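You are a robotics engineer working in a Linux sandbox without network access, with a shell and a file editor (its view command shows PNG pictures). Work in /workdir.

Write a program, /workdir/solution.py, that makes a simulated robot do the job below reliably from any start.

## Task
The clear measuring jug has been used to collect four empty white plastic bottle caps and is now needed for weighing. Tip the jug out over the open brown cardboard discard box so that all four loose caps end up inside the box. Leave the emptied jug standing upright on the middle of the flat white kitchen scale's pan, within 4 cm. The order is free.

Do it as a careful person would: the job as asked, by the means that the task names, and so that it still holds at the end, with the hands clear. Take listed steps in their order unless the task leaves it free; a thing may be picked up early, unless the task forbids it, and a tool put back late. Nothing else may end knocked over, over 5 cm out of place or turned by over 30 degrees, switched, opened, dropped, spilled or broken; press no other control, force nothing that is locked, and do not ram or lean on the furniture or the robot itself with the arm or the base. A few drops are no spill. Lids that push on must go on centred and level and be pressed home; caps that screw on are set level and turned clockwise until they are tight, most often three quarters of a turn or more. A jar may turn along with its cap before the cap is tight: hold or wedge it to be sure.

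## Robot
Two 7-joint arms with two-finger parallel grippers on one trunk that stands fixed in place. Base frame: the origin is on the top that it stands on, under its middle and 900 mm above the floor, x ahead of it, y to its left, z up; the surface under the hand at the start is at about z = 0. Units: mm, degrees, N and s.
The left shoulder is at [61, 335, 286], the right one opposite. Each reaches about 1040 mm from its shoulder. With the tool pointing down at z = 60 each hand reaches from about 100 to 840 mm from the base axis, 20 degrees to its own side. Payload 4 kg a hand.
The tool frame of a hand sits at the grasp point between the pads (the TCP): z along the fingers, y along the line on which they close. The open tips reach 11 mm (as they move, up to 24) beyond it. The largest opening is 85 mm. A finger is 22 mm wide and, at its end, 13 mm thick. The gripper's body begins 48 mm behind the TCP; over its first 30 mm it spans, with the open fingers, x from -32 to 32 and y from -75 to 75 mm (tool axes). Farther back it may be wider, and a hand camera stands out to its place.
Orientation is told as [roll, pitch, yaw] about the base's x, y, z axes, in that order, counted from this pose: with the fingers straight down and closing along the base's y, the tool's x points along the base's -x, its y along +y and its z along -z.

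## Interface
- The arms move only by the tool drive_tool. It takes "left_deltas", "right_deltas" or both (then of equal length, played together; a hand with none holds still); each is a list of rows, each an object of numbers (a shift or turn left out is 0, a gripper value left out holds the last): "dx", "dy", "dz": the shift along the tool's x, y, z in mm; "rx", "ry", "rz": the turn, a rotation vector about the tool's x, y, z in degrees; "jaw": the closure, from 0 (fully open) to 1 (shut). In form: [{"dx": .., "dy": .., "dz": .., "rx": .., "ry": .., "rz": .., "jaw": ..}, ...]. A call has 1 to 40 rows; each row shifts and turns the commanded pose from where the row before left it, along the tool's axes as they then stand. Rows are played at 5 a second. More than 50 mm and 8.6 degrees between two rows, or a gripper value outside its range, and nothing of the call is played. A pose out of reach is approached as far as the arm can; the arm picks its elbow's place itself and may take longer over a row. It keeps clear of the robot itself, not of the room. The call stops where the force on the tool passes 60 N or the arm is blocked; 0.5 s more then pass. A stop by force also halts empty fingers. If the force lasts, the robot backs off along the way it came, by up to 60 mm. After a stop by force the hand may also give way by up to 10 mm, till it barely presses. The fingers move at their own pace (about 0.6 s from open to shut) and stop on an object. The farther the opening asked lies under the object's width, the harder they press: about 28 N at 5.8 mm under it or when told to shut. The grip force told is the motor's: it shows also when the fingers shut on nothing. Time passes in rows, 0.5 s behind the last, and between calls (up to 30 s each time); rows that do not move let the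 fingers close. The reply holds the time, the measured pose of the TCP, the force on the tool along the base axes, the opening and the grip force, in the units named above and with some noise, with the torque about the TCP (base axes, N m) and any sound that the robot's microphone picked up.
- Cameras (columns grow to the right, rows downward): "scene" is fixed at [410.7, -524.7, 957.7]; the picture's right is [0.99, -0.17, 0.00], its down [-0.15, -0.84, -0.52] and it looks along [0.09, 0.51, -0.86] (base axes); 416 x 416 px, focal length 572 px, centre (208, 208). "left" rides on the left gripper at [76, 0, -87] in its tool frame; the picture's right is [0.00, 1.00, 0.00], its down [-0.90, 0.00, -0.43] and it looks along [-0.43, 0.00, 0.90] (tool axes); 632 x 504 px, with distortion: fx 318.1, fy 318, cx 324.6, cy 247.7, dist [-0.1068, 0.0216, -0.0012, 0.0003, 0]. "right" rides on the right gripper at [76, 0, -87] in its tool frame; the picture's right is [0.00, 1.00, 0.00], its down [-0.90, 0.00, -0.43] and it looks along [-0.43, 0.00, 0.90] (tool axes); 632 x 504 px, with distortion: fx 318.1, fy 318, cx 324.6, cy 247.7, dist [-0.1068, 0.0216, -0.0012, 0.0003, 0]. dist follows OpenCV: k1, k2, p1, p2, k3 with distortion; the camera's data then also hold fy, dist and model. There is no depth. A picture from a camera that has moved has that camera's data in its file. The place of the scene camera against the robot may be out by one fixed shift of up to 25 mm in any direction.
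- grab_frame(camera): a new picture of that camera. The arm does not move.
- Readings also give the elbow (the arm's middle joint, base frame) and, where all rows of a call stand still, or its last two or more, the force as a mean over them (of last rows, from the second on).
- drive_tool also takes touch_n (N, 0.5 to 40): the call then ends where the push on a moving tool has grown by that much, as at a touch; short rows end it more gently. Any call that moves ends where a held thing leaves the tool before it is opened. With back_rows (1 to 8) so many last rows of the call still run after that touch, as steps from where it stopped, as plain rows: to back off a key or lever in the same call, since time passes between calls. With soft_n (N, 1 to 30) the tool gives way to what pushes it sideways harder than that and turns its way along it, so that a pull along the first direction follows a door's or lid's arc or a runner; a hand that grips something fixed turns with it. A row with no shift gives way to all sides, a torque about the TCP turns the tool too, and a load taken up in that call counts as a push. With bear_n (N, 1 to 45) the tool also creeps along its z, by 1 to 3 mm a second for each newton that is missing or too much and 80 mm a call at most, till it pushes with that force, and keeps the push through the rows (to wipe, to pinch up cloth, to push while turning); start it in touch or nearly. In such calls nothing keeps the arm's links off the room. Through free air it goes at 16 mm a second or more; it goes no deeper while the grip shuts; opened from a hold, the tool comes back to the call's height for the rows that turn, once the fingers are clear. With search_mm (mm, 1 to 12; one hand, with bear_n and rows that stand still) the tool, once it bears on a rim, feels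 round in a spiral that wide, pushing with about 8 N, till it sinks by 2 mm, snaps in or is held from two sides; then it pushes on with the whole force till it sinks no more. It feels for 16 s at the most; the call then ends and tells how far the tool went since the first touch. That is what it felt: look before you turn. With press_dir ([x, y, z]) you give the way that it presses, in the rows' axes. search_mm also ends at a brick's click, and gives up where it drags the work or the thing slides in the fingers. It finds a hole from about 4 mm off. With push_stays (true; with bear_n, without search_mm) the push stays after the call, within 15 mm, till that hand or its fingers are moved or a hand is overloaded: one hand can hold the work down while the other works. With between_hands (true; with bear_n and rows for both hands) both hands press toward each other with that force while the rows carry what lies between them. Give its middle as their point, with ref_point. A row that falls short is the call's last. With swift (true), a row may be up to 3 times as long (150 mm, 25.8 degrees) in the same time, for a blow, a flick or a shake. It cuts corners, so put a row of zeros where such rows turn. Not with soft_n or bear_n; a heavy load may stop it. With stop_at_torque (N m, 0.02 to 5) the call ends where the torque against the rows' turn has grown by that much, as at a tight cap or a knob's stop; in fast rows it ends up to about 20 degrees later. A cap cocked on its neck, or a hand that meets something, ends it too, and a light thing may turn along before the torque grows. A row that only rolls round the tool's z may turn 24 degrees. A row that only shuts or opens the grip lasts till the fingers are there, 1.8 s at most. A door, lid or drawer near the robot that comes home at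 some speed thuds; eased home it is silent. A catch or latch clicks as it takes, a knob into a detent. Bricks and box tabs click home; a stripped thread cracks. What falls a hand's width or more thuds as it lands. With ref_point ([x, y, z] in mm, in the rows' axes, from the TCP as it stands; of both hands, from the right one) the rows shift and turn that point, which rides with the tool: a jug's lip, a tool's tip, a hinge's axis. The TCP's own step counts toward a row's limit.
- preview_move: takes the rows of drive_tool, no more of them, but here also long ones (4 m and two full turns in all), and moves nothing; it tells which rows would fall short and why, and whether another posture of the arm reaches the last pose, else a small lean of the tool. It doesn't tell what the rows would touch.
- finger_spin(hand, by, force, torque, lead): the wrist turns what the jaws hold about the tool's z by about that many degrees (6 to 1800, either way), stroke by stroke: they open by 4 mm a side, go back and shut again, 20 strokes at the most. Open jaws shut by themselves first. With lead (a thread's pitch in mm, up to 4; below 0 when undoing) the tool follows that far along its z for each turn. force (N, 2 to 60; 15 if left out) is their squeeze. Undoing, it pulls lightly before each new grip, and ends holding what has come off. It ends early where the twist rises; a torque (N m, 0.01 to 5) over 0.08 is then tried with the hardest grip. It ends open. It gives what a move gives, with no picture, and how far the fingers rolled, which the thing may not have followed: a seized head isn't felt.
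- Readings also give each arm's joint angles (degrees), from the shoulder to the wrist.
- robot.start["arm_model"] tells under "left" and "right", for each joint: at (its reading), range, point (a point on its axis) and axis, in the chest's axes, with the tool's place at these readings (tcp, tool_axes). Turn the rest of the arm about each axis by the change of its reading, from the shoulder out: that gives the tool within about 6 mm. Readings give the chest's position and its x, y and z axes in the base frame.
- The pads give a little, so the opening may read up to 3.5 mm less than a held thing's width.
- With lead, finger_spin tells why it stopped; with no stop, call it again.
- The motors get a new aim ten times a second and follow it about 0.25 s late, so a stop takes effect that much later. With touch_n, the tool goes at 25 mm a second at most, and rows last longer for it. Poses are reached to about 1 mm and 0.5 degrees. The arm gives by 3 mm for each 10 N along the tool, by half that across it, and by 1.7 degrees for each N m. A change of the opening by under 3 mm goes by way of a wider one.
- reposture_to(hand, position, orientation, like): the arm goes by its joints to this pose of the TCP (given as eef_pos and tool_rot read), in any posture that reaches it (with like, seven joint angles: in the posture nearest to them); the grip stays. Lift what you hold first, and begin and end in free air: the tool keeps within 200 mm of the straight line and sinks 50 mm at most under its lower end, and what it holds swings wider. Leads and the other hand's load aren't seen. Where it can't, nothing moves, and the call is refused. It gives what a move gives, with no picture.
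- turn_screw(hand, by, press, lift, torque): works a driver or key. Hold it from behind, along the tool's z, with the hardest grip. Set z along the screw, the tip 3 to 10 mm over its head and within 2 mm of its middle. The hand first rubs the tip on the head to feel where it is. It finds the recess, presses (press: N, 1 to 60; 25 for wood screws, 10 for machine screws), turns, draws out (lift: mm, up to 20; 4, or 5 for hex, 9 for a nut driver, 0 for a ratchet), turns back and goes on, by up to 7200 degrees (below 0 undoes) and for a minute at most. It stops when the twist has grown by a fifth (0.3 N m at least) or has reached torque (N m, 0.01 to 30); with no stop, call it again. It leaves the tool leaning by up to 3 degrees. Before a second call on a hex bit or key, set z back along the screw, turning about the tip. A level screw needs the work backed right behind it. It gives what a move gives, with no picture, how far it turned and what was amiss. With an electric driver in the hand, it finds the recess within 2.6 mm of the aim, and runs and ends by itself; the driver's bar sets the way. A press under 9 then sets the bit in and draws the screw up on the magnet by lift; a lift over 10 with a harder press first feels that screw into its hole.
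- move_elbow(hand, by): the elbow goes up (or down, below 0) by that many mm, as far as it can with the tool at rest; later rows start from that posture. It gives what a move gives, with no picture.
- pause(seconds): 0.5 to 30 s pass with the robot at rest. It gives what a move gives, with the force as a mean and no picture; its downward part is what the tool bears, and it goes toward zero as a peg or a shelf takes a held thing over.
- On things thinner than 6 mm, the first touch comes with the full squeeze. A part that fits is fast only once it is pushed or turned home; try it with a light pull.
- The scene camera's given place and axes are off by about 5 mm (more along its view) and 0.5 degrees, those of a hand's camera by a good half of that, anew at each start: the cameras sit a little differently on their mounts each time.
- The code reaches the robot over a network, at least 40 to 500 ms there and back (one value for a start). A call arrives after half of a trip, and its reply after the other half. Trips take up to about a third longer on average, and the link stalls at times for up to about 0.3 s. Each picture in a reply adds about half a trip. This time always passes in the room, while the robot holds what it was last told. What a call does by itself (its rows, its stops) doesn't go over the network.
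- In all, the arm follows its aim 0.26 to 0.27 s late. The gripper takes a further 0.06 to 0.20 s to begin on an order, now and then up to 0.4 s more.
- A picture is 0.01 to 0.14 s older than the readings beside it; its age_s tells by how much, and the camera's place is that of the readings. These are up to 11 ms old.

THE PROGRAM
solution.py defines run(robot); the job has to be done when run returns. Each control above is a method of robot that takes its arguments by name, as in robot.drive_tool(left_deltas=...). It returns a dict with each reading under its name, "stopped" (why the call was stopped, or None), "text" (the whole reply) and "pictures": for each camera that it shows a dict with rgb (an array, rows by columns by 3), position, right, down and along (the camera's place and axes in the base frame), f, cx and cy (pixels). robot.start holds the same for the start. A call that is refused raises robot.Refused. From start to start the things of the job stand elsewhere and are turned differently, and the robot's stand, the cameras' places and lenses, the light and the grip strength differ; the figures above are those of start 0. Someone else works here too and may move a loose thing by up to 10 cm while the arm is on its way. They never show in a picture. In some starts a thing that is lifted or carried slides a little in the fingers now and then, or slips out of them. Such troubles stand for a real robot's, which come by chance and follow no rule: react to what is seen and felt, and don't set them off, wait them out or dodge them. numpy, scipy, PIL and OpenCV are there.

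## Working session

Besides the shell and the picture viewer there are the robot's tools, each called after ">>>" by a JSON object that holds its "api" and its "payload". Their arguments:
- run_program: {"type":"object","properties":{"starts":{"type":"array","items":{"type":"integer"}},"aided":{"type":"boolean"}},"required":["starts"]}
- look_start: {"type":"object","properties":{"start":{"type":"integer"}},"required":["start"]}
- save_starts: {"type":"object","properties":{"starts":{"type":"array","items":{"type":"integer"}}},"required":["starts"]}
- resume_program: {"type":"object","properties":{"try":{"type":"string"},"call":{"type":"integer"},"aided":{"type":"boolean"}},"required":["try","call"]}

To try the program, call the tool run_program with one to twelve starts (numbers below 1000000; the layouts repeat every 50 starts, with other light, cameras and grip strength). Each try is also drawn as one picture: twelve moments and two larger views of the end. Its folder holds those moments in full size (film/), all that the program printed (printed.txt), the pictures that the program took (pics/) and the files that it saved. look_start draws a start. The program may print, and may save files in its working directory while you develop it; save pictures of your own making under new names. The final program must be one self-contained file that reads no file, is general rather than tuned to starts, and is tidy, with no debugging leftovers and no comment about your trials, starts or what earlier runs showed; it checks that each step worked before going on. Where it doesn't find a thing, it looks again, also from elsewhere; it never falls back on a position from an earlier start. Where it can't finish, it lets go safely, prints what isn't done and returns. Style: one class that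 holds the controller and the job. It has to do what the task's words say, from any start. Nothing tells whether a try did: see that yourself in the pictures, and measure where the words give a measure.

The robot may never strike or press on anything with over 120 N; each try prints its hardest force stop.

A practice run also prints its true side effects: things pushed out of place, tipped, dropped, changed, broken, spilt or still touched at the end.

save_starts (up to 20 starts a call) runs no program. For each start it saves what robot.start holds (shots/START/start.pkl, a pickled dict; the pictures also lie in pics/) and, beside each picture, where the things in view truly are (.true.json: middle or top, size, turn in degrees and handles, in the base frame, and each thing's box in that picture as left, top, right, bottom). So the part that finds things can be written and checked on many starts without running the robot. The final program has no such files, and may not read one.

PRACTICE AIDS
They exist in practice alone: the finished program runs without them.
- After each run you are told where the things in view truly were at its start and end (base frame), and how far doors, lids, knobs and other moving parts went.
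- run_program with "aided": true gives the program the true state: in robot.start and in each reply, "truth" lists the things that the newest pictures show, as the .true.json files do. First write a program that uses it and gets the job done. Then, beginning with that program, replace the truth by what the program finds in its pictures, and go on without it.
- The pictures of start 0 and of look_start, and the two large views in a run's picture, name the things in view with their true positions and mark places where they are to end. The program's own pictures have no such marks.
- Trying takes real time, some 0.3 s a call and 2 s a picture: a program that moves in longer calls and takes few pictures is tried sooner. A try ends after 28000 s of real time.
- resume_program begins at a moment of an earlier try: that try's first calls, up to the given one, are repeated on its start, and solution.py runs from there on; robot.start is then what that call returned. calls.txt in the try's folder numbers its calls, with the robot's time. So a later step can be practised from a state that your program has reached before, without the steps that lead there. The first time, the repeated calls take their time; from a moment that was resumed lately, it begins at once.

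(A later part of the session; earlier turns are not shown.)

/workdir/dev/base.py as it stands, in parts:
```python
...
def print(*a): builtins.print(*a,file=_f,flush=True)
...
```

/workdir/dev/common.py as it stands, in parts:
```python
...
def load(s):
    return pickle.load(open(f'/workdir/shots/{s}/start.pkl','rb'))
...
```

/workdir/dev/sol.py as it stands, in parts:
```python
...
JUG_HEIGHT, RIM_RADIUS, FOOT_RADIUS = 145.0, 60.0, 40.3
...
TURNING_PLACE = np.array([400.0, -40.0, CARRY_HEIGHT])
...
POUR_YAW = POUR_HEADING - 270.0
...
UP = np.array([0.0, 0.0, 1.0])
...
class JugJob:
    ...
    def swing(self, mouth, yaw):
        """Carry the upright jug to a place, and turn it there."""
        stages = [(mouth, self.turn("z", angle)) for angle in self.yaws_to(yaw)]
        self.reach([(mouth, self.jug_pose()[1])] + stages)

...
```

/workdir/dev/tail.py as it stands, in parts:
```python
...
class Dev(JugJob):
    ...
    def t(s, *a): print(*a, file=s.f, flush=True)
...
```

>>> {"api": "run_program", "payload": {"starts": [7063,12068,13069,14070,15071,16072,17073,18074,19075,20076,21077,22078]}}

```text
start 7063: the program ran to its end; ended at 114 s after 60 calls; force stops 0; side effects: none; picture: runs/012_start7063/film.png
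truly, at the start (base frame, mm): measuring jug middle [472.0, -51.0, 73.0], turned 23.0 degrees; delivery carton middle [362.0, 214.0, 75.0], turned 12.0 degrees; kitchen scale pan top [398.0, -255.0, 18.0], turned -90.0 degrees; bottle cap middle [449.0, -83.0, 12.0], turned 114.0 degrees; bottle cap middle [433.0, -47.0, 12.0], turned 111.0 degrees; bottle cap middle [485.0, -67.0, 12.0], turned 111.0 degrees; bottle cap middle [469.0, -31.0, 12.0], turned 114.0 degrees; bottle cap middle [394.0, -403.0, 190.0], turned -93.0 degrees; bottle cap middle [465.0, -397.0, 190.0], turned -90.0 degrees; bottle cap middle [395.0, 425.0, 196.0], turned -80.0 degrees; bottle cap middle [538.0, -406.0, 190.0], turned -88.0 degrees; bottle cap middle [474.0, 428.0, 196.0], turned -110.0 degrees; bottle cap middle [392.0, -502.0, 190.0], turned -92.0 degrees; green tea bottle middle [394.0, -403.0, 97.0], turned -93.0 degrees; bottle cap middle [465.0, -504.0, 190.0], turned -89.0 degrees; kitchen scale middle [380.0, -255.0, 9.0], turned -90.0 degrees
truly, at the end (base frame, mm): measuring jug middle [381.0, -260.0, 91.0], turned -161.0 degrees; delivery carton middle [362.0, 214.0, 75.0], turned 12.0 degrees; kitchen scale pan top [398.0, -255.0, 18.0], turned -90.0 degrees; bottle cap middle [389.0, 205.0, 14.0], turned -6.0 degrees; bottle cap middle [395.0, 174.0, 24.0], turned 158.0 degrees; bottle cap middle [434.0, 178.0, 14.0], turned 152.0 degrees; bottle cap middle [349.0, 180.0, 14.0], turned 11.0 degrees; bottle cap middle [394.0, -403.0, 190.0], turned -93.0 degrees; bottle cap middle [465.0, -397.0, 190.0], turned -90.0 degrees; bottle cap middle [538.0, -406.0, 190.0], turned -88.0 degrees; kitchen scale middle [380.0, -255.0, 9.0], turned -90.0 degrees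; green tea bottle middle [394.0, -403.0, 97.0], turned -93.0 degrees; green tea bottle middle [465.0, -397.0, 97.0], turned -90.0 degrees; kitchen scale tare button middle [294.0, -310.0, 19.0], slid to -0.0 (shut 0.0, open 2.0); green tea bottle middle [538.0, -406.0, 97.0], turned -88.0 degrees; green tea bottle middle [392.0, -502.0, 97.0], turned -92.0 degrees
truly, parts that move: green power key slides from 0 (shut) to 4 (open) mm: -0 at the start, -0 to -0 on the way, -0 at the end; kitchen scale tare button slides from 0 (shut) to 2 (open) mm: -0 at the start, -0 to -0 on the way, -0 at the end; clear ticket flap turns from 0 (shut) to 105 (open) degrees: -0 at the start, -0 to -0 on the way, -0 at the end
Setback: only 3 caps show in the box
Done: the four caps are in the box and the empty jug stands on the scale.

start 12068: the program ran to its end; ended at 77 s after 40 calls; force stops 0; side effects: none; picture: runs/012_start12068/film.png
truly, at the start (base frame, mm): measuring jug middle [485.0, -15.0, 73.0], turned 180.0 degrees; delivery carton middle [493.0, 235.0, 75.0], turned -152.0 degrees; kitchen scale pan top [498.0, -205.0, 18.0], turned -90.0 degrees; bottle cap middle [519.0, 5.0, 12.0], turned -89.0 degrees; bottle cap middle [519.0, -35.0, 12.0], turned -92.0 degrees; bottle cap middle [480.0, 4.0, 12.0], turned -92.0 degrees; bottle cap middle [480.0, -35.0, 12.0], turned -89.0 degrees; bottle cap middle [494.0, -353.0, 190.0], turned -93.0 degrees; bottle cap middle [565.0, -347.0, 190.0], turned -90.0 degrees; clear ticket flap middle [283.0, 95.0, -3.0], turned to -0.0 degrees (shut 0.0, open 105.0); bottle cap middle [495.0, 475.0, 196.0], turned -80.0 degrees; bottle cap middle [492.0, -452.0, 190.0], turned -92.0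 degrees; price ticket middle [320.0, 77.0, -25.0], turned -90.0 degrees; kitchen scale tare button middle [394.0, -260.0, 19.0], slid to -0.0 (shut 0.0, open 2.0); bottle cap middle [638.0, -356.0, 190.0], turned -88.0 degrees; green tea bottle middle [494.0, -353.0, 97.0], turned -93.0 degrees
truly, at the end (base frame, mm): measuring jug middle [511.0, -205.0, 91.0], turned -3.0 degrees; delivery carton middle [493.0, 235.0, 75.0], turned -152.0 degrees; kitchen scale pan top [498.0, -205.0, 18.0], turned -90.0 degrees; bottle cap middle [488.0, 200.0, 25.0], turned -29.0 degrees; bottle cap middle [506.0, 206.0, 14.0], turned 130.0 degrees; bottle cap middle [456.0, 150.0, 25.0], turned -165.0 degrees; bottle cap middle [548.0, 194.0, 14.0], turned -84.0 degrees; bottle cap middle [494.0, -353.0, 190.0], turned -93.0 degrees; bottle cap middle [565.0, -347.0, 190.0], turned -90.0 degrees; bottle cap middle [638.0, -356.0, 190.0], turned -88.0 degrees; green tea bottle middle [494.0, -353.0, 97.0], turned -93.0 degrees; kitchen scale middle [480.0, -205.0, 9.0], turned -90.0 degrees; green tea bottle middle [565.0, -347.0, 97.0], turned -90.0 degrees; kitchen scale tare button middle [394.0, -260.0, 19.0], slid to -0.0 (shut 0.0, open 2.0); green tea bottle middle [638.0, -356.0, 97.0], turned -88.0 degrees; green tea bottle middle [492.0, -452.0, 97.0], turned -92.0 degrees
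truly, parts that move: clear ticket flap turns from 0 (shut) to 105 (open) degrees: -0 at the start, -0 to -0 on the way, -0 at the end; kitchen scale tare button slides from 0 (shut) to 2 (open) mm: -0 at the start, -0 to -0 on the way, -0 at the end; green power key slides from 0 (shut) to 4 (open) mm: -0 at the start, -0 to -0 on the way, -0 at the end
Done: the four caps are in the box and the empty jug stands on the scale.

start 13069: the program ran to its end; ended at 84 s after 40 calls; force stops 0; side effects: none; picture: runs/012_start13069/film.png
truly, at the start (base frame, mm): measuring jug middle [503.0, -26.0, 73.0], turned -179.0 degrees; delivery carton middle [502.0, 225.0, 75.0], turned 110.0 degrees; kitchen scale pan top [498.0, -205.0, 18.0], turned -90.0 degrees; bottle cap middle [537.0, -6.0, 12.0], turned -88.0 degrees; bottle cap middle [538.0, -45.0, 12.0], turned -91.0 degrees; bottle cap middle [498.0, -7.0, 12.0], turned -91.0 degrees; bottle cap middle [499.0, -46.0, 12.0], turned -88.0 degrees; bottle cap middle [494.0, -353.0, 190.0], turned -93.0 degrees; kitchen scale tare button middle [394.0, -260.0, 19.0], slid to -0.0 (shut 0.0, open 2.0); bottle cap middle [492.0, -452.0, 190.0], turned -92.0 degrees; green tea bottle middle [494.0, -353.0, 97.0], turned -93.0 degrees; clear ticket flap middle [283.0, 95.0, -3.0], turned to -0.0 degrees (shut 0.0, open 105.0); bottle cap middle [495.0, 475.0, 196.0], turned -80.0 degrees; kitchen scale middle [480.0, -205.0, 9.0], turned -90.0 degrees; bottle cap middle [638.0, -356.0, 190.0], turned -88.0 degrees; price ticket middle [320.0, -188.0, -25.0], turned -90.0 degrees
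truly, at the end (base frame, mm): measuring jug middle [514.0, -203.0, 91.0], turned -2.0 degrees; delivery carton middle [502.0, 225.0, 75.0], turned 110.0 degrees; kitchen scale pan top [498.0, -205.0, 18.0], turned -90.0 degrees; bottle cap middle [463.0, 145.0, 14.0], turned 87.0 degrees; bottle cap middle [518.0, 144.0, 14.0], turned 156.0 degrees; bottle cap middle [478.0, 183.0, 25.0], turned -9.0 degrees; bottle cap middle [510.0, 226.0, 14.0], turned -159.0 degrees; bottle cap middle [494.0, -353.0, 190.0], turned -93.0 degrees; bottle cap middle [565.0, -347.0, 190.0], turned -90.0 degrees; bottle cap middle [638.0, -356.0, 190.0], turned -88.0 degrees; kitchen scale middle [480.0, -205.0, 9.0], turned -90.0 degrees; green tea bottle middle [494.0, -353.0, 97.0], turned -93.0 degrees; green tea bottle middle [565.0, -347.0, 97.0], turned -90.0 degrees; kitchen scale tare button middle [394.0, -260.0, 19.0], slid to -0.0 (shut 0.0, open 2.0); green tea bottle middle [638.0, -356.0, 97.0], turned -88.0 degrees; green power key middle [395.0, 646.0, 320.0], slid to -0.0 (shut 0.0, open 4.0)
truly, parts that move: kitchen scale tare button slides from 0 (shut) to 2 (open) mm: -0 at the start, -0 to -0 on the way, -0 at the end; clear ticket flap turns from 0 (shut) to 105 (open) degrees: -0 at the start, -0 to -0 on the way, -0 at the end; green power key slides from 0 (shut) to 4 (open) mm: -0 at the start, -0 to -0 on the way, -0 at the end
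Done: the four caps are in the box and the empty jug stands on the scale.

start 14070: the program ran to its end; ended at 70 s after 40 calls; force stops 0; side effects: none; picture: runs/012_start14070/film.png
truly, at the start (base frame, mm): measuring jug middle [485.0, -15.0, 73.0], turned 180.0 degrees; delivery carton middle [474.0, 200.0, 75.0], turned 165.0 degrees; kitchen scale pan top [498.0, -205.0, 18.0], turned -90.0 degrees; bottle cap middle [519.0, 5.0, 12.0], turned -89.0 degrees; bottle cap middle [519.0, -35.0, 12.0], turned -92.0 degrees; bottle cap middle [480.0, 5.0, 12.0], turned -92.0 degrees; bottle cap middle [480.0, -35.0, 12.0], turned -89.0 degrees; bottle cap middle [494.0, -353.0, 190.0], turned -93.0 degrees; bottle cap middle [565.0, -347.0, 190.0], turned -90.0 degrees; kitchen scale tare button middle [394.0, -260.0, 19.0], slid to -0.0 (shut 0.0, open 2.0); kitchen scale middle [480.0, -205.0, 9.0], turned -90.0 degrees; green tea bottle middle [494.0, -353.0, 97.0], turned -93.0 degrees; bottle cap middle [492.0, -452.0, 190.0], turned -92.0 degrees; bottle cap middle [638.0, -356.0, 190.0], turned -88.0 degrees; clear ticket flap middle [283.0, 95.0, -3.0], turned to -0.0 degrees (shut 0.0, open 105.0); price ticket middle [320.0, -188.0, -25.0], turned -90.0 degrees
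truly, at the end (base frame, mm): measuring jug middle [507.0, -207.0, 91.0], turned 4.0 degrees; delivery carton middle [474.0, 200.0, 75.0], turned 165.0 degrees; kitchen scale pan top [498.0, -205.0, 18.0], turned -90.0 degrees; bottle cap middle [439.0, 170.0, 14.0], turned -158.0 degrees; bottle cap middle [410.0, 203.0, 14.0], turned 1.0 degrees; bottle cap middle [410.0, 161.0, 25.0], turned 122.0 degrees; bottle cap middle [463.0, 127.0, 25.0], turned -10.0 degrees; bottle cap middle [494.0, -353.0, 190.0], turned -93.0 degrees; bottle cap middle [565.0, -347.0, 190.0], turned -90.0 degrees; bottle cap middle [638.0, -356.0, 190.0], turned -88.0 degrees; kitchen scale middle [480.0, -205.0, 9.0], turned -90.0 degrees; green tea bottle middle [494.0, -353.0, 97.0], turned -93.0 degrees; green tea bottle middle [565.0, -347.0, 97.0], turned -90.0 degrees; kitchen scale tare button middle [394.0, -260.0, 19.0], slid to -0.0 (shut 0.0, open 2.0); green tea bottle middle [638.0, -356.0, 97.0], turned -88.0 degrees; green power key middle [395.0, 646.0, 320.0], slid to -0.0 (shut 0.0, open 4.0)
truly, parts that move: kitchen scale tare button slides from 0 (shut) to 2 (open) mm: -0 at the start, -0 to -0 on the way, -0 at the end; clear ticket flap turns from 0 (shut) to 105 (open) degrees: -0 at the start, -0 to -0 on the way, -0 at the end; green power key slides from 0 (shut) to 4 (open) mm: -0 at the start, -0 to -0 on the way, -0 at the end
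Done: the four caps are in the box and the empty jug stands on the scale.

start 15071: the program ran to its end; ended at 73 s after 42 calls; force stops 0; side effects: none; picture: runs/012_start15071/film.png
truly, at the start (base frame, mm): measuring jug middle [510.0, -4.0, 73.0], turned -13.0 degrees; delivery carton middle [483.0, 256.0, 75.0], turned -161.0 degrees; kitchen scale pan top [448.0, -205.0, 18.0], turned -90.0 degrees; bottle cap middle [473.0, -16.0, 12.0], turned 79.0 degrees; bottle cap middle [481.0, 22.0, 12.0], turned 76.0 degrees; bottle cap middle [511.0, -24.0, 12.0], turned 76.0 degrees; bottle cap middle [519.0, 14.0, 12.0], turned 78.0 degrees; bottle cap middle [444.0, -353.0, 190.0], turned -93.0 degrees; bottle cap middle [515.0, -347.0, 190.0], turned -90.0 degrees; bottle cap middle [588.0, -356.0, 190.0], turned -88.0 degrees; kitchen scale middle [430.0, -205.0, 9.0], turned -90.0 degrees; green tea bottle middle [444.0, -353.0, 97.0], turned -93.0 degrees; kitchen scale tare button middle [344.0, -260.0, 19.0], slid to -0.0 (shut 0.0, open 2.0); bottle cap middle [442.0, -452.0, 190.0], turned -92.0 degrees; green tea bottle middle [515.0, -347.0, 97.0], turned -90.0 degrees; bottle cap middle [445.0, 475.0, 196.0], turned -80.0 degrees
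truly, at the end (base frame, mm): measuring jug middle [432.0, -203.0, 91.0], turned 164.0 degrees; delivery carton middle [483.0, 256.0, 75.0], turned -161.0 degrees; kitchen scale pan top [448.0, -205.0, 18.0], turned -90.0 degrees; bottle cap middle [493.0, 206.0, 14.0], turned -59.0 degrees; bottle cap middle [529.0, 220.0, 14.0], turned 17.0 degrees; bottle cap middle [444.0, 189.0, 14.0], turned 143.0 degrees; bottle cap middle [442.0, 249.0, 14.0], turned -34.0 degrees; bottle cap middle [444.0, -353.0, 190.0], turned -93.0 degrees; bottle cap middle [515.0, -347.0, 190.0], turned -90.0 degrees; bottle cap middle [588.0, -356.0, 190.0], turned -88.0 degrees; kitchen scale middle [430.0, -205.0, 9.0], turned -90.0 degrees; green tea bottle middle [444.0, -353.0, 97.0], turned -93.0 degrees; green tea bottle middle [515.0, -347.0, 97.0], turned -90.0 degrees; kitchen scale tare button middle [344.0, -260.0, 19.0], slid to -0.0 (shut 0.0, open 2.0); green tea bottle middle [588.0, -356.0, 97.0], turned -88.0 degrees; green power key middle [345.0, 646.0, 320.0], slid to -0.0 (shut 0.0, open 4.0)
truly, parts that move: kitchen scale tare button slides from 0 (shut) to 2 (open) mm: -0 at the start, -0 to -0 on the way, -0 at the end; green power key slides from 0 (shut) to 4 (open) mm: -0 at the start, -0 to -0 on the way, -0 at the end; clear ticket flap turns from 0 (shut) to 105 (open) degrees: -0 at the start, -0 to -0 on the way, -0 at the end
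Done: the four caps are in the box and the empty jug stands on the scale.

start 16072: the program ran to its end; ended at 67 s after 40 calls; force stops 0; side effects: none; picture: runs/012_start16072/film.png
truly, at the start (base frame, mm): measuring jug middle [385.0, -15.0, 73.0], turned 180.0 degrees; delivery carton middle [392.0, 224.0, 75.0], turned 87.0 degrees; kitchen scale pan top [398.0, -205.0, 18.0], turned -90.0 degrees; bottle cap middle [419.0, 5.0, 12.0], turned -89.0 degrees; bottle cap middle [419.0, -35.0, 12.0], turned -92.0 degrees; bottle cap middle [380.0, 5.0, 12.0], turned -92.0 degrees; bottle cap middle [380.0, -35.0, 12.0], turned -89.0 degrees; bottle cap middle [394.0, -353.0, 190.0], turned -93.0 degrees; bottle cap middle [465.0, -347.0, 190.0], turned -90.0 degrees; bottle cap middle [395.0, 475.0, 196.0], turned -80.0 degrees; bottle cap middle [538.0, -356.0, 190.0], turned -88.0 degrees; bottle cap middle [474.0, 478.0, 196.0], turned -110.0 degrees; bottle cap middle [392.0, -452.0, 190.0], turned -92.0 degrees; green tea bottle middle [394.0, -353.0, 97.0], turned -93.0 degrees; kitchen scale middle [380.0, -205.0, 9.0], turned -90.0 degrees; green tea bottle middle [465.0, -347.0, 97.0], turned -90.0 degrees
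truly, at the end (base frame, mm): measuring jug middle [407.0, -199.0, 91.0], turned 1.0 degrees; delivery carton middle [392.0, 224.0, 75.0], turned 87.0 degrees; kitchen scale pan top [398.0, -205.0, 18.0], turned -90.0 degrees; bottle cap middle [421.0, 217.0, 23.0], turned -150.0 degrees; bottle cap middle [394.0, 122.0, 24.0], turned 70.0 degrees; bottle cap middle [364.0, 123.0, 14.0], turned -121.0 degrees; bottle cap middle [439.0, 187.0, 14.0], turned -47.0 degrees; bottle cap middle [394.0, -353.0, 190.0], turned -93.0 degrees; bottle cap middle [465.0, -347.0, 190.0], turned -90.0 degrees; bottle cap middle [538.0, -356.0, 190.0], turned -88.0 degrees; kitchen scale middle [380.0, -205.0, 9.0], turned -90.0 degrees; green tea bottle middle [394.0, -353.0, 97.0], turned -93.0 degrees; green tea bottle middle [465.0, -347.0, 97.0], turned -90.0 degrees; kitchen scale tare button middle [294.0, -260.0, 19.0], slid to -0.0 (shut 0.0, open 2.0); green tea bottle middle [538.0, -356.0, 97.0], turned -88.0 degrees; price ticket middle [220.0, -188.0, -25.0], turned -90.0 degrees
truly, parts that move: green power key slides from 0 (shut) to 4 (open) mm: -0 at the start, -0 to -0 on the way, -0 at the end; kitchen scale tare button slides from 0 (shut) to 2 (open) mm: -0 at the start, -0 to -0 on the way, -0 at the end; clear ticket flap turns from 0 (shut) to 105 (open) degrees: -0 at the start, -0 to -0 on the way, -0 at the end
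Done: the four caps are in the box and the empty jug stands on the scale.

start 17073: the program ran to its end; ended at 81 s after 40 calls; force stops 0; side effects: none; picture: runs/012_start17073/film.png
truly, at the start (base frame, mm): measuring jug middle [435.0, -15.0, 73.0], turned 180.0 degrees; delivery carton middle [484.0, 241.0, 75.0], turned 62.0 degrees; kitchen scale pan top [448.0, -205.0, 18.0], turned -90.0 degrees; bottle cap middle [469.0, 5.0, 12.0], turned -89.0 degrees; bottle cap middle [469.0, -35.0, 12.0], turned -92.0 degrees; bottle cap middle [430.0, 5.0, 12.0], turned -92.0 degrees; bottle cap middle [430.0, -35.0, 12.0], turned -89.0 degrees; bottle cap middle [444.0, -353.0, 190.0], turned -93.0 degrees; bottle cap middle [515.0, -347.0, 190.0], turned -90.0 degrees; bottle cap middle [445.0, 475.0, 196.0], turned -80.0 degrees; bottle cap middle [588.0, -356.0, 190.0], turned -88.0 degrees; kitchen scale middle [430.0, -205.0, 9.0], turned -90.0 degrees; kitchen scale tare button middle [344.0, -260.0, 19.0], slid to -0.0 (shut 0.0, open 2.0); green tea bottle middle [444.0, -353.0, 97.0], turned -93.0 degrees; bottle cap middle [524.0, 478.0, 196.0], turned -110.0 degrees; bottle cap middle [442.0, -452.0, 190.0], turned -92.0 degrees
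truly, at the end (base frame, mm): measuring jug middle [461.0, -203.0, 91.0], turned -13.0 degrees; delivery carton middle [484.0, 241.0, 75.0], turned 62.0 degrees; kitchen scale pan top [448.0, -205.0, 18.0], turned -90.0 degrees; bottle cap middle [478.0, 203.0, 23.0], turned 88.0 degrees; bottle cap middle [459.0, 138.0, 25.0], turned -118.0 degrees; bottle cap middle [488.0, 165.0, 14.0], turned -107.0 degrees; bottle cap middle [506.0, 225.0, 14.0], turned 66.0 degrees; bottle cap middle [444.0, -353.0, 190.0], turned -93.0 degrees; bottle cap middle [515.0, -347.0, 190.0], turned -90.0 degrees; bottle cap middle [588.0, -356.0, 190.0], turned -88.0 degrees; kitchen scale middle [430.0, -205.0, 9.0], turned -90.0 degrees; green tea bottle middle [444.0, -353.0, 97.0], turned -93.0 degrees; green tea bottle middle [515.0, -347.0, 97.0], turned -90.0 degrees; kitchen scale tare button middle [344.0, -260.0, 19.0], slid to -0.0 (shut 0.0, open 2.0); green tea bottle middle [588.0, -356.0, 97.0], turned -88.0 degrees; green power key middle [345.0, 646.0, 320.0], slid to -0.0 (shut 0.0, open 4.0)
truly, parts that move: kitchen scale tare button slides from 0 (shut) to 2 (open) mm: -0 at the start, -0 to -0 on the way, -0 at the end; green power key slides from 0 (shut) to 4 (open) mm: -0 at the start, -0 to -0 on the way, -0 at the end; clear ticket flap turns from 0 (shut) to 105 (open) degrees: -0 at the start, -0 to -0 on the way, -0 at the end
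Done: the four caps are in the box and the empty jug stands on the scale.

start 18074: the program ran to its end; ended at 76 s after 40 calls; force stops 0; side effects: none; picture: runs/012_start18074/film.png
truly, at the start (base frame, mm): measuring jug middle [485.0, -65.0, 73.0], turned 180.0 degrees; delivery carton middle [466.0, 178.0, 75.0], turned 81.0 degrees; kitchen scale pan top [498.0, -255.0, 18.0], turned -90.0 degrees; bottle cap middle [519.0, -45.0, 12.0], turned -89.0 degrees; bottle cap middle [519.0, -85.0, 12.0], turned -92.0 degrees; bottle cap middle [480.0, -46.0, 12.0], turned -92.0 degrees; bottle cap middle [480.0, -85.0, 12.0], turned -89.0 degrees; bottle cap middle [494.0, -403.0, 190.0], turned -93.0 degrees; bottle cap middle [495.0, 425.0, 196.0], turned -80.0 degrees; kitchen scale tare button middle [394.0, -310.0, 19.0], slid to -0.0 (shut 0.0, open 2.0); bottle cap middle [492.0, -502.0, 190.0], turned -92.0 degrees; green tea bottle middle [494.0, -403.0, 97.0], turned -93.0 degrees; kitchen scale middle [480.0, -255.0, 9.0], turned -90.0 degrees; price ticket middle [320.0, -238.0, -25.0], turned -90.0 degrees; bottle cap middle [638.0, -406.0, 190.0], turned -88.0 degrees; bottle cap middle [574.0, 428.0, 196.0], turned -110.0 degrees
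truly, at the end (base frame, mm): measuring jug middle [507.0, -258.0, 91.0], turned -9.0 degrees; delivery carton middle [466.0, 178.0, 75.0], turned 81.0 degrees; kitchen scale pan top [498.0, -255.0, 18.0], turned -90.0 degrees; bottle cap middle [463.0, 161.0, 14.0], turned -39.0 degrees; bottle cap middle [454.0, 85.0, 14.0], turned -103.0 degrees; bottle cap middle [417.0, 171.0, 14.0], turned 28.0 degrees; bottle cap middle [389.0, 98.0, 25.0], turned 1.0 degrees; bottle cap middle [494.0, -403.0, 190.0], turned -93.0 degrees; bottle cap middle [565.0, -397.0, 190.0], turned -90.0 degrees; bottle cap middle [638.0, -406.0, 190.0], turned -88.0 degrees; kitchen scale middle [480.0, -255.0, 9.0], turned -90.0 degrees; green tea bottle middle [494.0, -403.0, 97.0], turned -93.0 degrees; green tea bottle middle [565.0, -397.0, 97.0], turned -90.0 degrees; kitchen scale tare button middle [394.0, -310.0, 19.0], slid to -0.0 (shut 0.0, open 2.0); green tea bottle middle [638.0, -406.0, 97.0], turned -88.0 degrees; green power key middle [395.0, 596.0, 320.0], slid to -0.0 (shut 0.0, open 4.0)
truly, parts that move: kitchen scale tare button slides from 0 (shut) to 2 (open) mm: -0 at the start, -0 to -0 on the way, -0 at the end; green power key slides from 0 (shut) to 4 (open) mm: -0 at the start, -0 to -0 on the way, -0 at the end; clear ticket flap turns from 0 (shut) to 105 (open) degrees: -0 at the start, -0 to -0 on the way, -0 at the end
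Done: the four caps are in the box and the empty jug stands on the scale.

start 19075: the program ran to its end; ended at 70 s after 40 calls; force stops 0; side effects: none; picture: runs/012_start19075/film.png
truly, at the start (base frame, mm): measuring jug middle [435.0, 35.0, 73.0], turned 180.0 degrees; delivery carton middle [443.0, 288.0, 75.0], turned 155.0 degrees; kitchen scale pan top [448.0, -155.0, 18.0], turned -90.0 degrees; bottle cap middle [469.0, 55.0, 12.0], turned -89.0 degrees; bottle cap middle [469.0, 15.0, 12.0], turned -92.0 degrees; bottle cap middle [430.0, 54.0, 12.0], turned -92.0 degrees; bottle cap middle [430.0, 15.0, 12.0], turned -89.0 degrees; bottle cap middle [444.0, -303.0, 190.0], turned -93.0 degrees; bottle cap middle [515.0, -297.0, 190.0], turned -90.0 degrees; bottle cap middle [588.0, -306.0, 190.0], turned -88.0 degrees; bottle cap middle [442.0, -402.0, 190.0], turned -92.0 degrees; green tea bottle middle [444.0, -303.0, 97.0], turned -93.0 degrees; kitchen scale middle [430.0, -155.0, 9.0], turned -90.0 degrees; kitchen scale tare button middle [344.0, -210.0, 19.0], slid to -0.0 (shut 0.0, open 2.0); green tea bottle middle [515.0, -297.0, 97.0], turned -90.0 degrees; bottle cap middle [515.0, -404.0, 190.0], turned -89.0 degrees
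truly, at the end (base frame, mm): measuring jug middle [461.0, -153.0, 91.0], turned -11.0 degrees; delivery carton middle [443.0, 288.0, 75.0], turned 155.0 degrees; kitchen scale pan top [448.0, -155.0, 18.0], turned -90.0 degrees; bottle cap middle [504.0, 190.0, 14.0], turned -29.0 degrees; bottle cap middle [377.0, 249.0, 14.0], turned 139.0 degrees; bottle cap middle [450.0, 273.0, 14.0], turned -74.0 degrees; bottle cap middle [393.0, 295.0, 14.0], turned -76.0 degrees; bottle cap middle [444.0, -303.0, 190.0], turned -93.0 degrees; bottle cap middle [515.0, -297.0, 190.0], turned -90.0 degrees; bottle cap middle [588.0, -306.0, 190.0], turned -88.0 degrees; kitchen scale middle [430.0, -155.0, 9.0], turned -90.0 degrees; green tea bottle middle [444.0, -303.0, 97.0], turned -93.0 degrees; green tea bottle middle [515.0, -297.0, 97.0], turned -90.0 degrees; kitchen scale tare button middle [344.0, -210.0, 19.0], slid to -0.0 (shut 0.0, open 2.0); green tea bottle middle [588.0, -306.0, 97.0], turned -88.0 degrees; green tea bottle middle [442.0, -402.0, 97.0], turned -92.0 degrees
truly, parts that move: kitchen scale tare button slides from 0 (shut) to 2 (open) mm: -0 at the start, -0 to -0 on the way, -0 at the end; clear ticket flap turns from 0 (shut) to 105 (open) degrees: -0 at the start, -0 to -0 on the way, -0 at the end
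Done: the four caps are in the box and the empty jug stands on the scale.

start 20076: the program ran to its end; ended at 74 s after 40 calls; force stops 0; side effects: none; picture: runs/012_start20076/film.png
truly, at the start (base frame, mm): measuring jug middle [485.0, -19.0, 73.0], turned -178.0 degrees; delivery carton middle [437.0, 224.0, 75.0], turned -160.0 degrees; kitchen scale pan top [448.0, -205.0, 18.0], turned -90.0 degrees; bottle cap middle [519.0, 2.0, 12.0], turned -87.0 degrees; bottle cap middle [520.0, -37.0, 12.0], turned -90.0 degrees; bottle cap middle [480.0, 1.0, 12.0], turned -90.0 degrees; bottle cap middle [481.0, -38.0, 12.0], turned -87.0 degrees; bottle cap middle [444.0, -353.0, 190.0], turned -93.0 degrees; bottle cap middle [515.0, -347.0, 190.0], turned -90.0 degrees; bottle cap middle [588.0, -356.0, 190.0], turned -88.0 degrees; bottle cap middle [445.0, 475.0, 196.0], turned -80.0 degrees; bottle cap middle [442.0, -452.0, 190.0], turned -92.0 degrees; green tea bottle middle [444.0, -353.0, 97.0], turned -93.0 degrees; clear ticket flap middle [233.0, 95.0, -3.0], turned to -0.0 degrees (shut 0.0, open 105.0); bottle cap middle [524.0, 478.0, 196.0], turned -110.0 degrees
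truly, at the end (base frame, mm): measuring jug middle [460.0, -206.0, 91.0], turned -4.0 degrees; delivery carton middle [437.0, 224.0, 75.0], turned -160.0 degrees; kitchen scale pan top [448.0, -205.0, 18.0], turned -90.0 degrees; bottle cap middle [452.0, 179.0, 14.0], turned -42.0 degrees; bottle cap middle [347.0, 174.0, 26.0], turned 139.0 degrees; bottle cap middle [410.0, 147.0, 14.0], turned -40.0 degrees; bottle cap middle [449.0, 225.0, 14.0], turned 173.0 degrees; bottle cap middle [444.0, -353.0, 190.0], turned -93.0 degrees; bottle cap middle [515.0, -347.0, 190.0], turned -90.0 degrees; bottle cap middle [588.0, -356.0, 190.0], turned -88.0 degrees; kitchen scale middle [430.0, -205.0, 9.0], turned -90.0 degrees; green tea bottle middle [444.0, -353.0, 97.0], turned -93.0 degrees; green tea bottle middle [515.0, -347.0, 97.0], turned -90.0 degrees; kitchen scale tare button middle [344.0, -260.0, 19.0], slid to -0.0 (shut 0.0, open 2.0); green tea bottle middle [588.0, -356.0, 97.0], turned -88.0 degrees; green power key middle [345.0, 646.0, 320.0], slid to -0.0 (shut 0.0, open 4.0)
truly, parts that move: clear ticket flap turns from 0 (shut) to 105 (open) degrees: -0 at the start, -0 to -0 on the way, -0 at the end; green power key slides from 0 (shut) to 4 (open) mm: -0 at the start, -0 to -0 on the way, -0 at the end; kitchen scale tare button slides from 0 (shut) to 2 (open) mm: -0 at the start, -0 to -0 on the way, -0 at the end
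Done: the four caps are in the box and the empty jug stands on the scale.

start 21077: the program ran to its end; ended at 85 s after 40 calls; force stops 0; side effects: none; picture: runs/012_start21077/film.png
truly, at the start (base frame, mm): measuring jug middle [513.0, -53.0, 73.0], turned -159.0 degrees; delivery carton middle [462.0, 198.0, 75.0], turned -90.0 degrees; kitchen scale pan top [448.0, -255.0, 18.0], turned -90.0 degrees; bottle cap middle [538.0, -23.0, 12.0], turned -68.0 degrees; bottle cap middle [552.0, -60.0, 12.0], turned -71.0 degrees; bottle cap middle [502.0, -37.0, 12.0], turned -71.0 degrees; bottle cap middle [516.0, -73.0, 12.0], turned -68.0 degrees; bottle cap middle [444.0, -403.0, 190.0], turned -93.0 degrees; bottle cap middle [445.0, 425.0, 196.0], turned -80.0 degrees; bottle cap middle [515.0, -397.0, 190.0], turned -90.0 degrees; bottle cap middle [524.0, 428.0, 196.0], turned -110.0 degrees; bottle cap middle [588.0, -406.0, 190.0], turned -88.0 degrees; bottle cap middle [442.0, -502.0, 190.0], turned -92.0 degrees; clear ticket flap middle [233.0, 45.0, -3.0], turned to -0.0 degrees (shut 0.0, open 105.0); bottle cap middle [440.0, 512.0, 196.0], turned -95.0 degrees; green tea bottle middle [444.0, -403.0, 97.0], turned -93.0 degrees
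truly, at the end (base frame, mm): measuring jug middle [459.0, -251.0, 91.0], turned 28.0 degrees; delivery carton middle [462.0, 198.0, 75.0], turned -90.0 degrees; kitchen scale pan top [448.0, -255.0, 18.0], turned -90.0 degrees; bottle cap middle [479.0, 101.0, 23.0], turned -16.0 degrees; bottle cap middle [502.0, 116.0, 14.0], turned 33.0 degrees; bottle cap middle [404.0, 99.0, 14.0], turned 29.0 degrees; bottle cap middle [493.0, 213.0, 14.0], turned 102.0 degrees; bottle cap middle [444.0, -403.0, 190.0], turned -93.0 degrees; bottle cap middle [515.0, -397.0, 190.0], turned -90.0 degrees; bottle cap middle [588.0, -406.0, 190.0], turned -88.0 degrees; green tea bottle middle [444.0, -403.0, 97.0], turned -93.0 degrees; kitchen scale middle [430.0, -255.0, 9.0], turned -90.0 degrees; green tea bottle middle [515.0, -397.0, 97.0], turned -90.0 degrees; kitchen scale tare button middle [344.0, -310.0, 19.0], slid to -0.0 (shut 0.0, open 2.0); green tea bottle middle [588.0, -406.0, 97.0], turned -88.0 degrees; green power key middle [345.0, 596.0, 320.0], slid to -0.0 (shut 0.0, open 4.0)
truly, parts that move: clear ticket flap turns from 0 (shut) to 105 (open) degrees: -0 at the start, -0 to -0 on the way, -0 at the end; green power key slides from 0 (shut) to 4 (open) mm: -0 at the start, -0 to -0 on the way, -0 at the end; kitchen scale tare button slides from 0 (shut) to 2 (open) mm: -0 at the start, -0 to -0 on the way, -0 at the end
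Done: the four caps are in the box and the empty jug stands on the scale.

start 22078: the program ran to its end; ended at 73 s after 40 calls; force stops 0; side effects: none; picture: runs/012_start22078/film.png
truly, at the start (base frame, mm): measuring jug middle [432.0, 23.0, 73.0], turned 15.0 degrees; delivery carton middle [463.0, 293.0, 75.0], turned 89.0 degrees; kitchen scale pan top [398.0, -155.0, 18.0], turned -90.0 degrees; bottle cap middle [404.0, -5.0, 12.0], turned 106.0 degrees; bottle cap middle [394.0, 33.0, 12.0], turned 103.0 degrees; bottle cap middle [442.0, 5.0, 12.0], turned 103.0 degrees; bottle cap middle [432.0, 43.0, 12.0], turned 106.0 degrees; bottle cap middle [394.0, -303.0, 190.0], turned -93.0 degrees; bottle cap middle [465.0, -297.0, 190.0], turned -90.0 degrees; bottle cap middle [538.0, -306.0, 190.0], turned -88.0 degrees; bottle cap middle [392.0, -402.0, 190.0], turned -92.0 degrees; bottle cap middle [465.0, -404.0, 190.0], turned -89.0 degrees; green tea bottle middle [394.0, -303.0, 97.0], turned -93.0 degrees; green tea bottle middle [465.0, -297.0, 97.0], turned -90.0 degrees; bottle cap middle [539.0, -405.0, 190.0], turned -91.0 degrees; kitchen scale middle [380.0, -155.0, 9.0], turned -90.0 degrees
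truly, at the end (base frame, mm): measuring jug middle [393.0, -152.0, 91.0], turned -167.0 degrees; delivery carton middle [463.0, 293.0, 75.0], turned 89.0 degrees; kitchen scale pan top [398.0, -155.0, 18.0], turned -90.0 degrees; bottle cap middle [435.0, 194.0, 14.0], turned 33.0 degrees; bottle cap middle [399.0, 256.0, 14.0], turned -162.0 degrees; bottle cap middle [515.0, 241.0, 14.0], turned 176.0 degrees; bottle cap middle [524.0, 391.0, 25.0], turned -100.0 degrees; bottle cap middle [394.0, -303.0, 190.0], turned -93.0 degrees; bottle cap middle [465.0, -297.0, 190.0], turned -90.0 degrees; bottle cap middle [538.0, -306.0, 190.0], turned -88.0 degrees; kitchen scale middle [380.0, -155.0, 9.0], turned -90.0 degrees; green tea bottle middle [394.0, -303.0, 97.0], turned -93.0 degrees; green tea bottle middle [465.0, -297.0, 97.0], turned -90.0 degrees; kitchen scale tare button middle [294.0, -210.0, 19.0], slid to -0.0 (shut 0.0, open 2.0); bottle cap middle [392.0, -402.0, 190.0], turned -92.0 degrees; green tea bottle middle [538.0, -306.0, 97.0], turned -88.0 degrees
truly, parts that move: green power key slides from 0 (shut) to 4 (open) mm: -0 at the start, -0 to -0 on the way, -0 at the end; kitchen scale tare button slides from 0 (shut) to 2 (open) mm: -0 at the start, -0 to -0 on the way, -0 at the end; clear ticket flap turns from 0 (shut) to 105 (open) degrees: -0 at the start, -0 to -0 on the way, -0 at the end
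Done: the four caps are in the box and the empty jug stands on the scale.
```

```bash
cd /workdir/dev
python - <<'E'
import pickle,glob
from common import load
for s in range(0,14):
    try: r=load(s); print(s,r['left_eef_pos'],r['right_eef_pos'])
    except Exception as e: print(s,e)
E
ls ../shots | tr '\n' ' '; head -3 ../runs/012_start7063/trace.txt ../runs/009_start7063/trace.txt | cut -c1-150; python - <<'E'
import json
for d in ('012_start7063','009_start7063','012_start12068'):
    print(json.load(open(f'/workdir/runs/{d}/pics/000_left.json')).get('position'))
E
```

```text
0 [341.9, 156.7, 400.9] [329.2, -182.0, 465.0]
1 [288.5, 241.5, 453.5] [457.7, -43.0, 401.0]
2 [339.8, 161.7, 434.0] [369.0, -74.8, 401.1]
3 [324.8, 189.9, 401.0] [362.1, -101.1, 401.0]
4 [316.8, 203.2, 400.9] [372.4, -55.0, 463.1]
5 [347.8, 142.5, 401.1] [346.2, -147.6, 401.1]
6 [337.3, 166.2, 400.9] [362.2, -102.2, 401.0]
7 [333.8, 173.2, 433.9] [356.0, -121.7, 422.4]
8 [336.7, 167.4, 440.2] [362.2, -101.6, 401.0]
9 [359.5, 110.9, 401.0] [337.0, -166.9, 451.0]
10 [343.0, 155.1, 455.9] [349.1, -139.8, 401.1]
11 [329.5, 181.3, 468.3] [352.2, -133.4, 446.1]
12 [352.3, 131.9, 400.9] [354.1, -127.7, 401.2]
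13 [353.0, 130.1, 454.6] [345.4, -148.7, 401.1]
0 1 10 11 12 13 14 15 16 17 18 19 2 20 21 22 23 24 25 26 27 28 29 3 30 31 32 33 34 35 36 37 38 39 4 5 6 7 8 9 ==> ../runs/012_start7063/trace.txt <==
 look 0 left
    see_box Box(place=array([368. , 216.1,   0. ]), size=array([265.9, 178. ]), yaw=11.944175720214844)
find_jug<work r t 9.9 [422, -32, 432] Fz 0.3 w 85.3 0.1 q [36, 23, -5, 55, 2, 102, 139] el 675

==> ../runs/009_start7063/trace.txt <==
 look 0 left
    see_box Box(place=array([368. , 216.5,   0. ]), size=array([265.7, 178.9]), yaw=12.094758033752441)
find_jug<work r t 9.9 [422, -32, 432] Fz 0.3 w 85.3 0.1 q [36, 23, -5, 55, 2, 102, 139] el 675
[272.9, 139.1, 519.1]
[272.9, 139.1, 519.1]
[270.7, 143.5, 486.8]
```

```bash
cd /workdir/dev; cat > fault.py <<'E'

# ---- fault injection
class Faulty(Dev):
    def __init__(s, robot):
        super().__init__(robot)
        p = np.r_[robot.start['left_eef_pos'], robot.start['right_eef_pos']]
        k = int(np.argmin([np.linalg.norm(p - q) for q in TABLE]))
        s.fault = FAULTS.get(k); s.n = {}; print('layout', k, 'fault', s.fault)
    def hit(s, name, nth=1):
        if s.fault is None or s.fault[0] != name: return False
        s.n[name] = s.n.get(name, 0) + 1
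        if s.n[name] == nth: s.t('FAULT', s.fault); return True
        return False
    def off(s): return np.array([*s.fault[1], 0.0])
    def find_jug(s):
        j = super().find_jug(); return j + s.off() if s.hit('survey') else j
    def find_handle(s, j):
        j, h = super().find_handle(j); return (j + s.off() if s.hit('handle') else j), h
    def confirm_jug(s, p, e, tol):
        if tol == 10 and getattr(s, 'blind', False): s.blind = False; return e
        j = super().confirm_jug(p, e, tol)
        if tol == 12 and s.hit('pre'): return j + s.off()
        if tol == 12 and s.hit('blind'): s.blind = True; return j + s.off()
        return j
    def slip(s):
        s.robot.drive_tool(right_deltas=[{'jaw': 0.6}]); s.robot.pause(seconds=0.5)
    def reach(s, poses, **k):
        if s.holding and k.get('step') == 10 and s.hit('lift'):
            super().reach([(s.taken_from + (JUG_HEIGHT + s.fault[1]) * UP, poses[0][1])]); s.slip()
        if s.holding and k.get('step') == 4 and s.hit('place'): s.slip()
        return super().reach(poses, **k)
    def pour(s):
        if s.hit('carry'): s.swing(TURNING_PLACE, POUR_YAW); s.slip()
        if s.hit('nopour'): s.pours = 2; s.skip = True; return
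        super().pour()
    def see_cap(s, p, j):
        if getattr(s, 'skip', False): s.skip = False; return False
        return super().see_cap(p, j)
    def set_down(s, place):
        if s.hit('offpan'): place = place + s.off()
        super().set_down(place)
    def find_scale(s):
        m = super().find_scale()
        return m._replace(place=m.place + s.off()) if s.hit('scale') else m
    def see_box(s, p):
        if s.fault and s.fault[0] == 'nobox' and s.holding: return None
        return super().see_box(p)
def run(robot):
    j = Faulty(robot)
    try: j.run()
    finally: pickle.dump(j.log, open('looks.pkl', 'wb'))
E
cat > mkf.py <<'E'
import sys
from common import load
T=[[*load(s)['left_eef_pos'],*load(s)['right_eef_pos']] for s in range(40)]
T=[[float(x) for x in t] for t in T]
open('../solution.py','w').write(open('sol.py').read()+open('tail.py').read()+f'\nTABLE={T}\nFAULTS={sys.argv[1]}\n'+open('fault.py').read())
E
python mkf.py "{0:('survey',(60,-70)),1:('handle',(-50,60)),2:('pre',(10,45)),3:('blind',(0,-45)),4:('lift',25),5:('place',),6:('offpan',(15,35)),7:('nopour',),8:('scale',(-40,60)),9:('nobox',)}"
```

```text
(no output)
```

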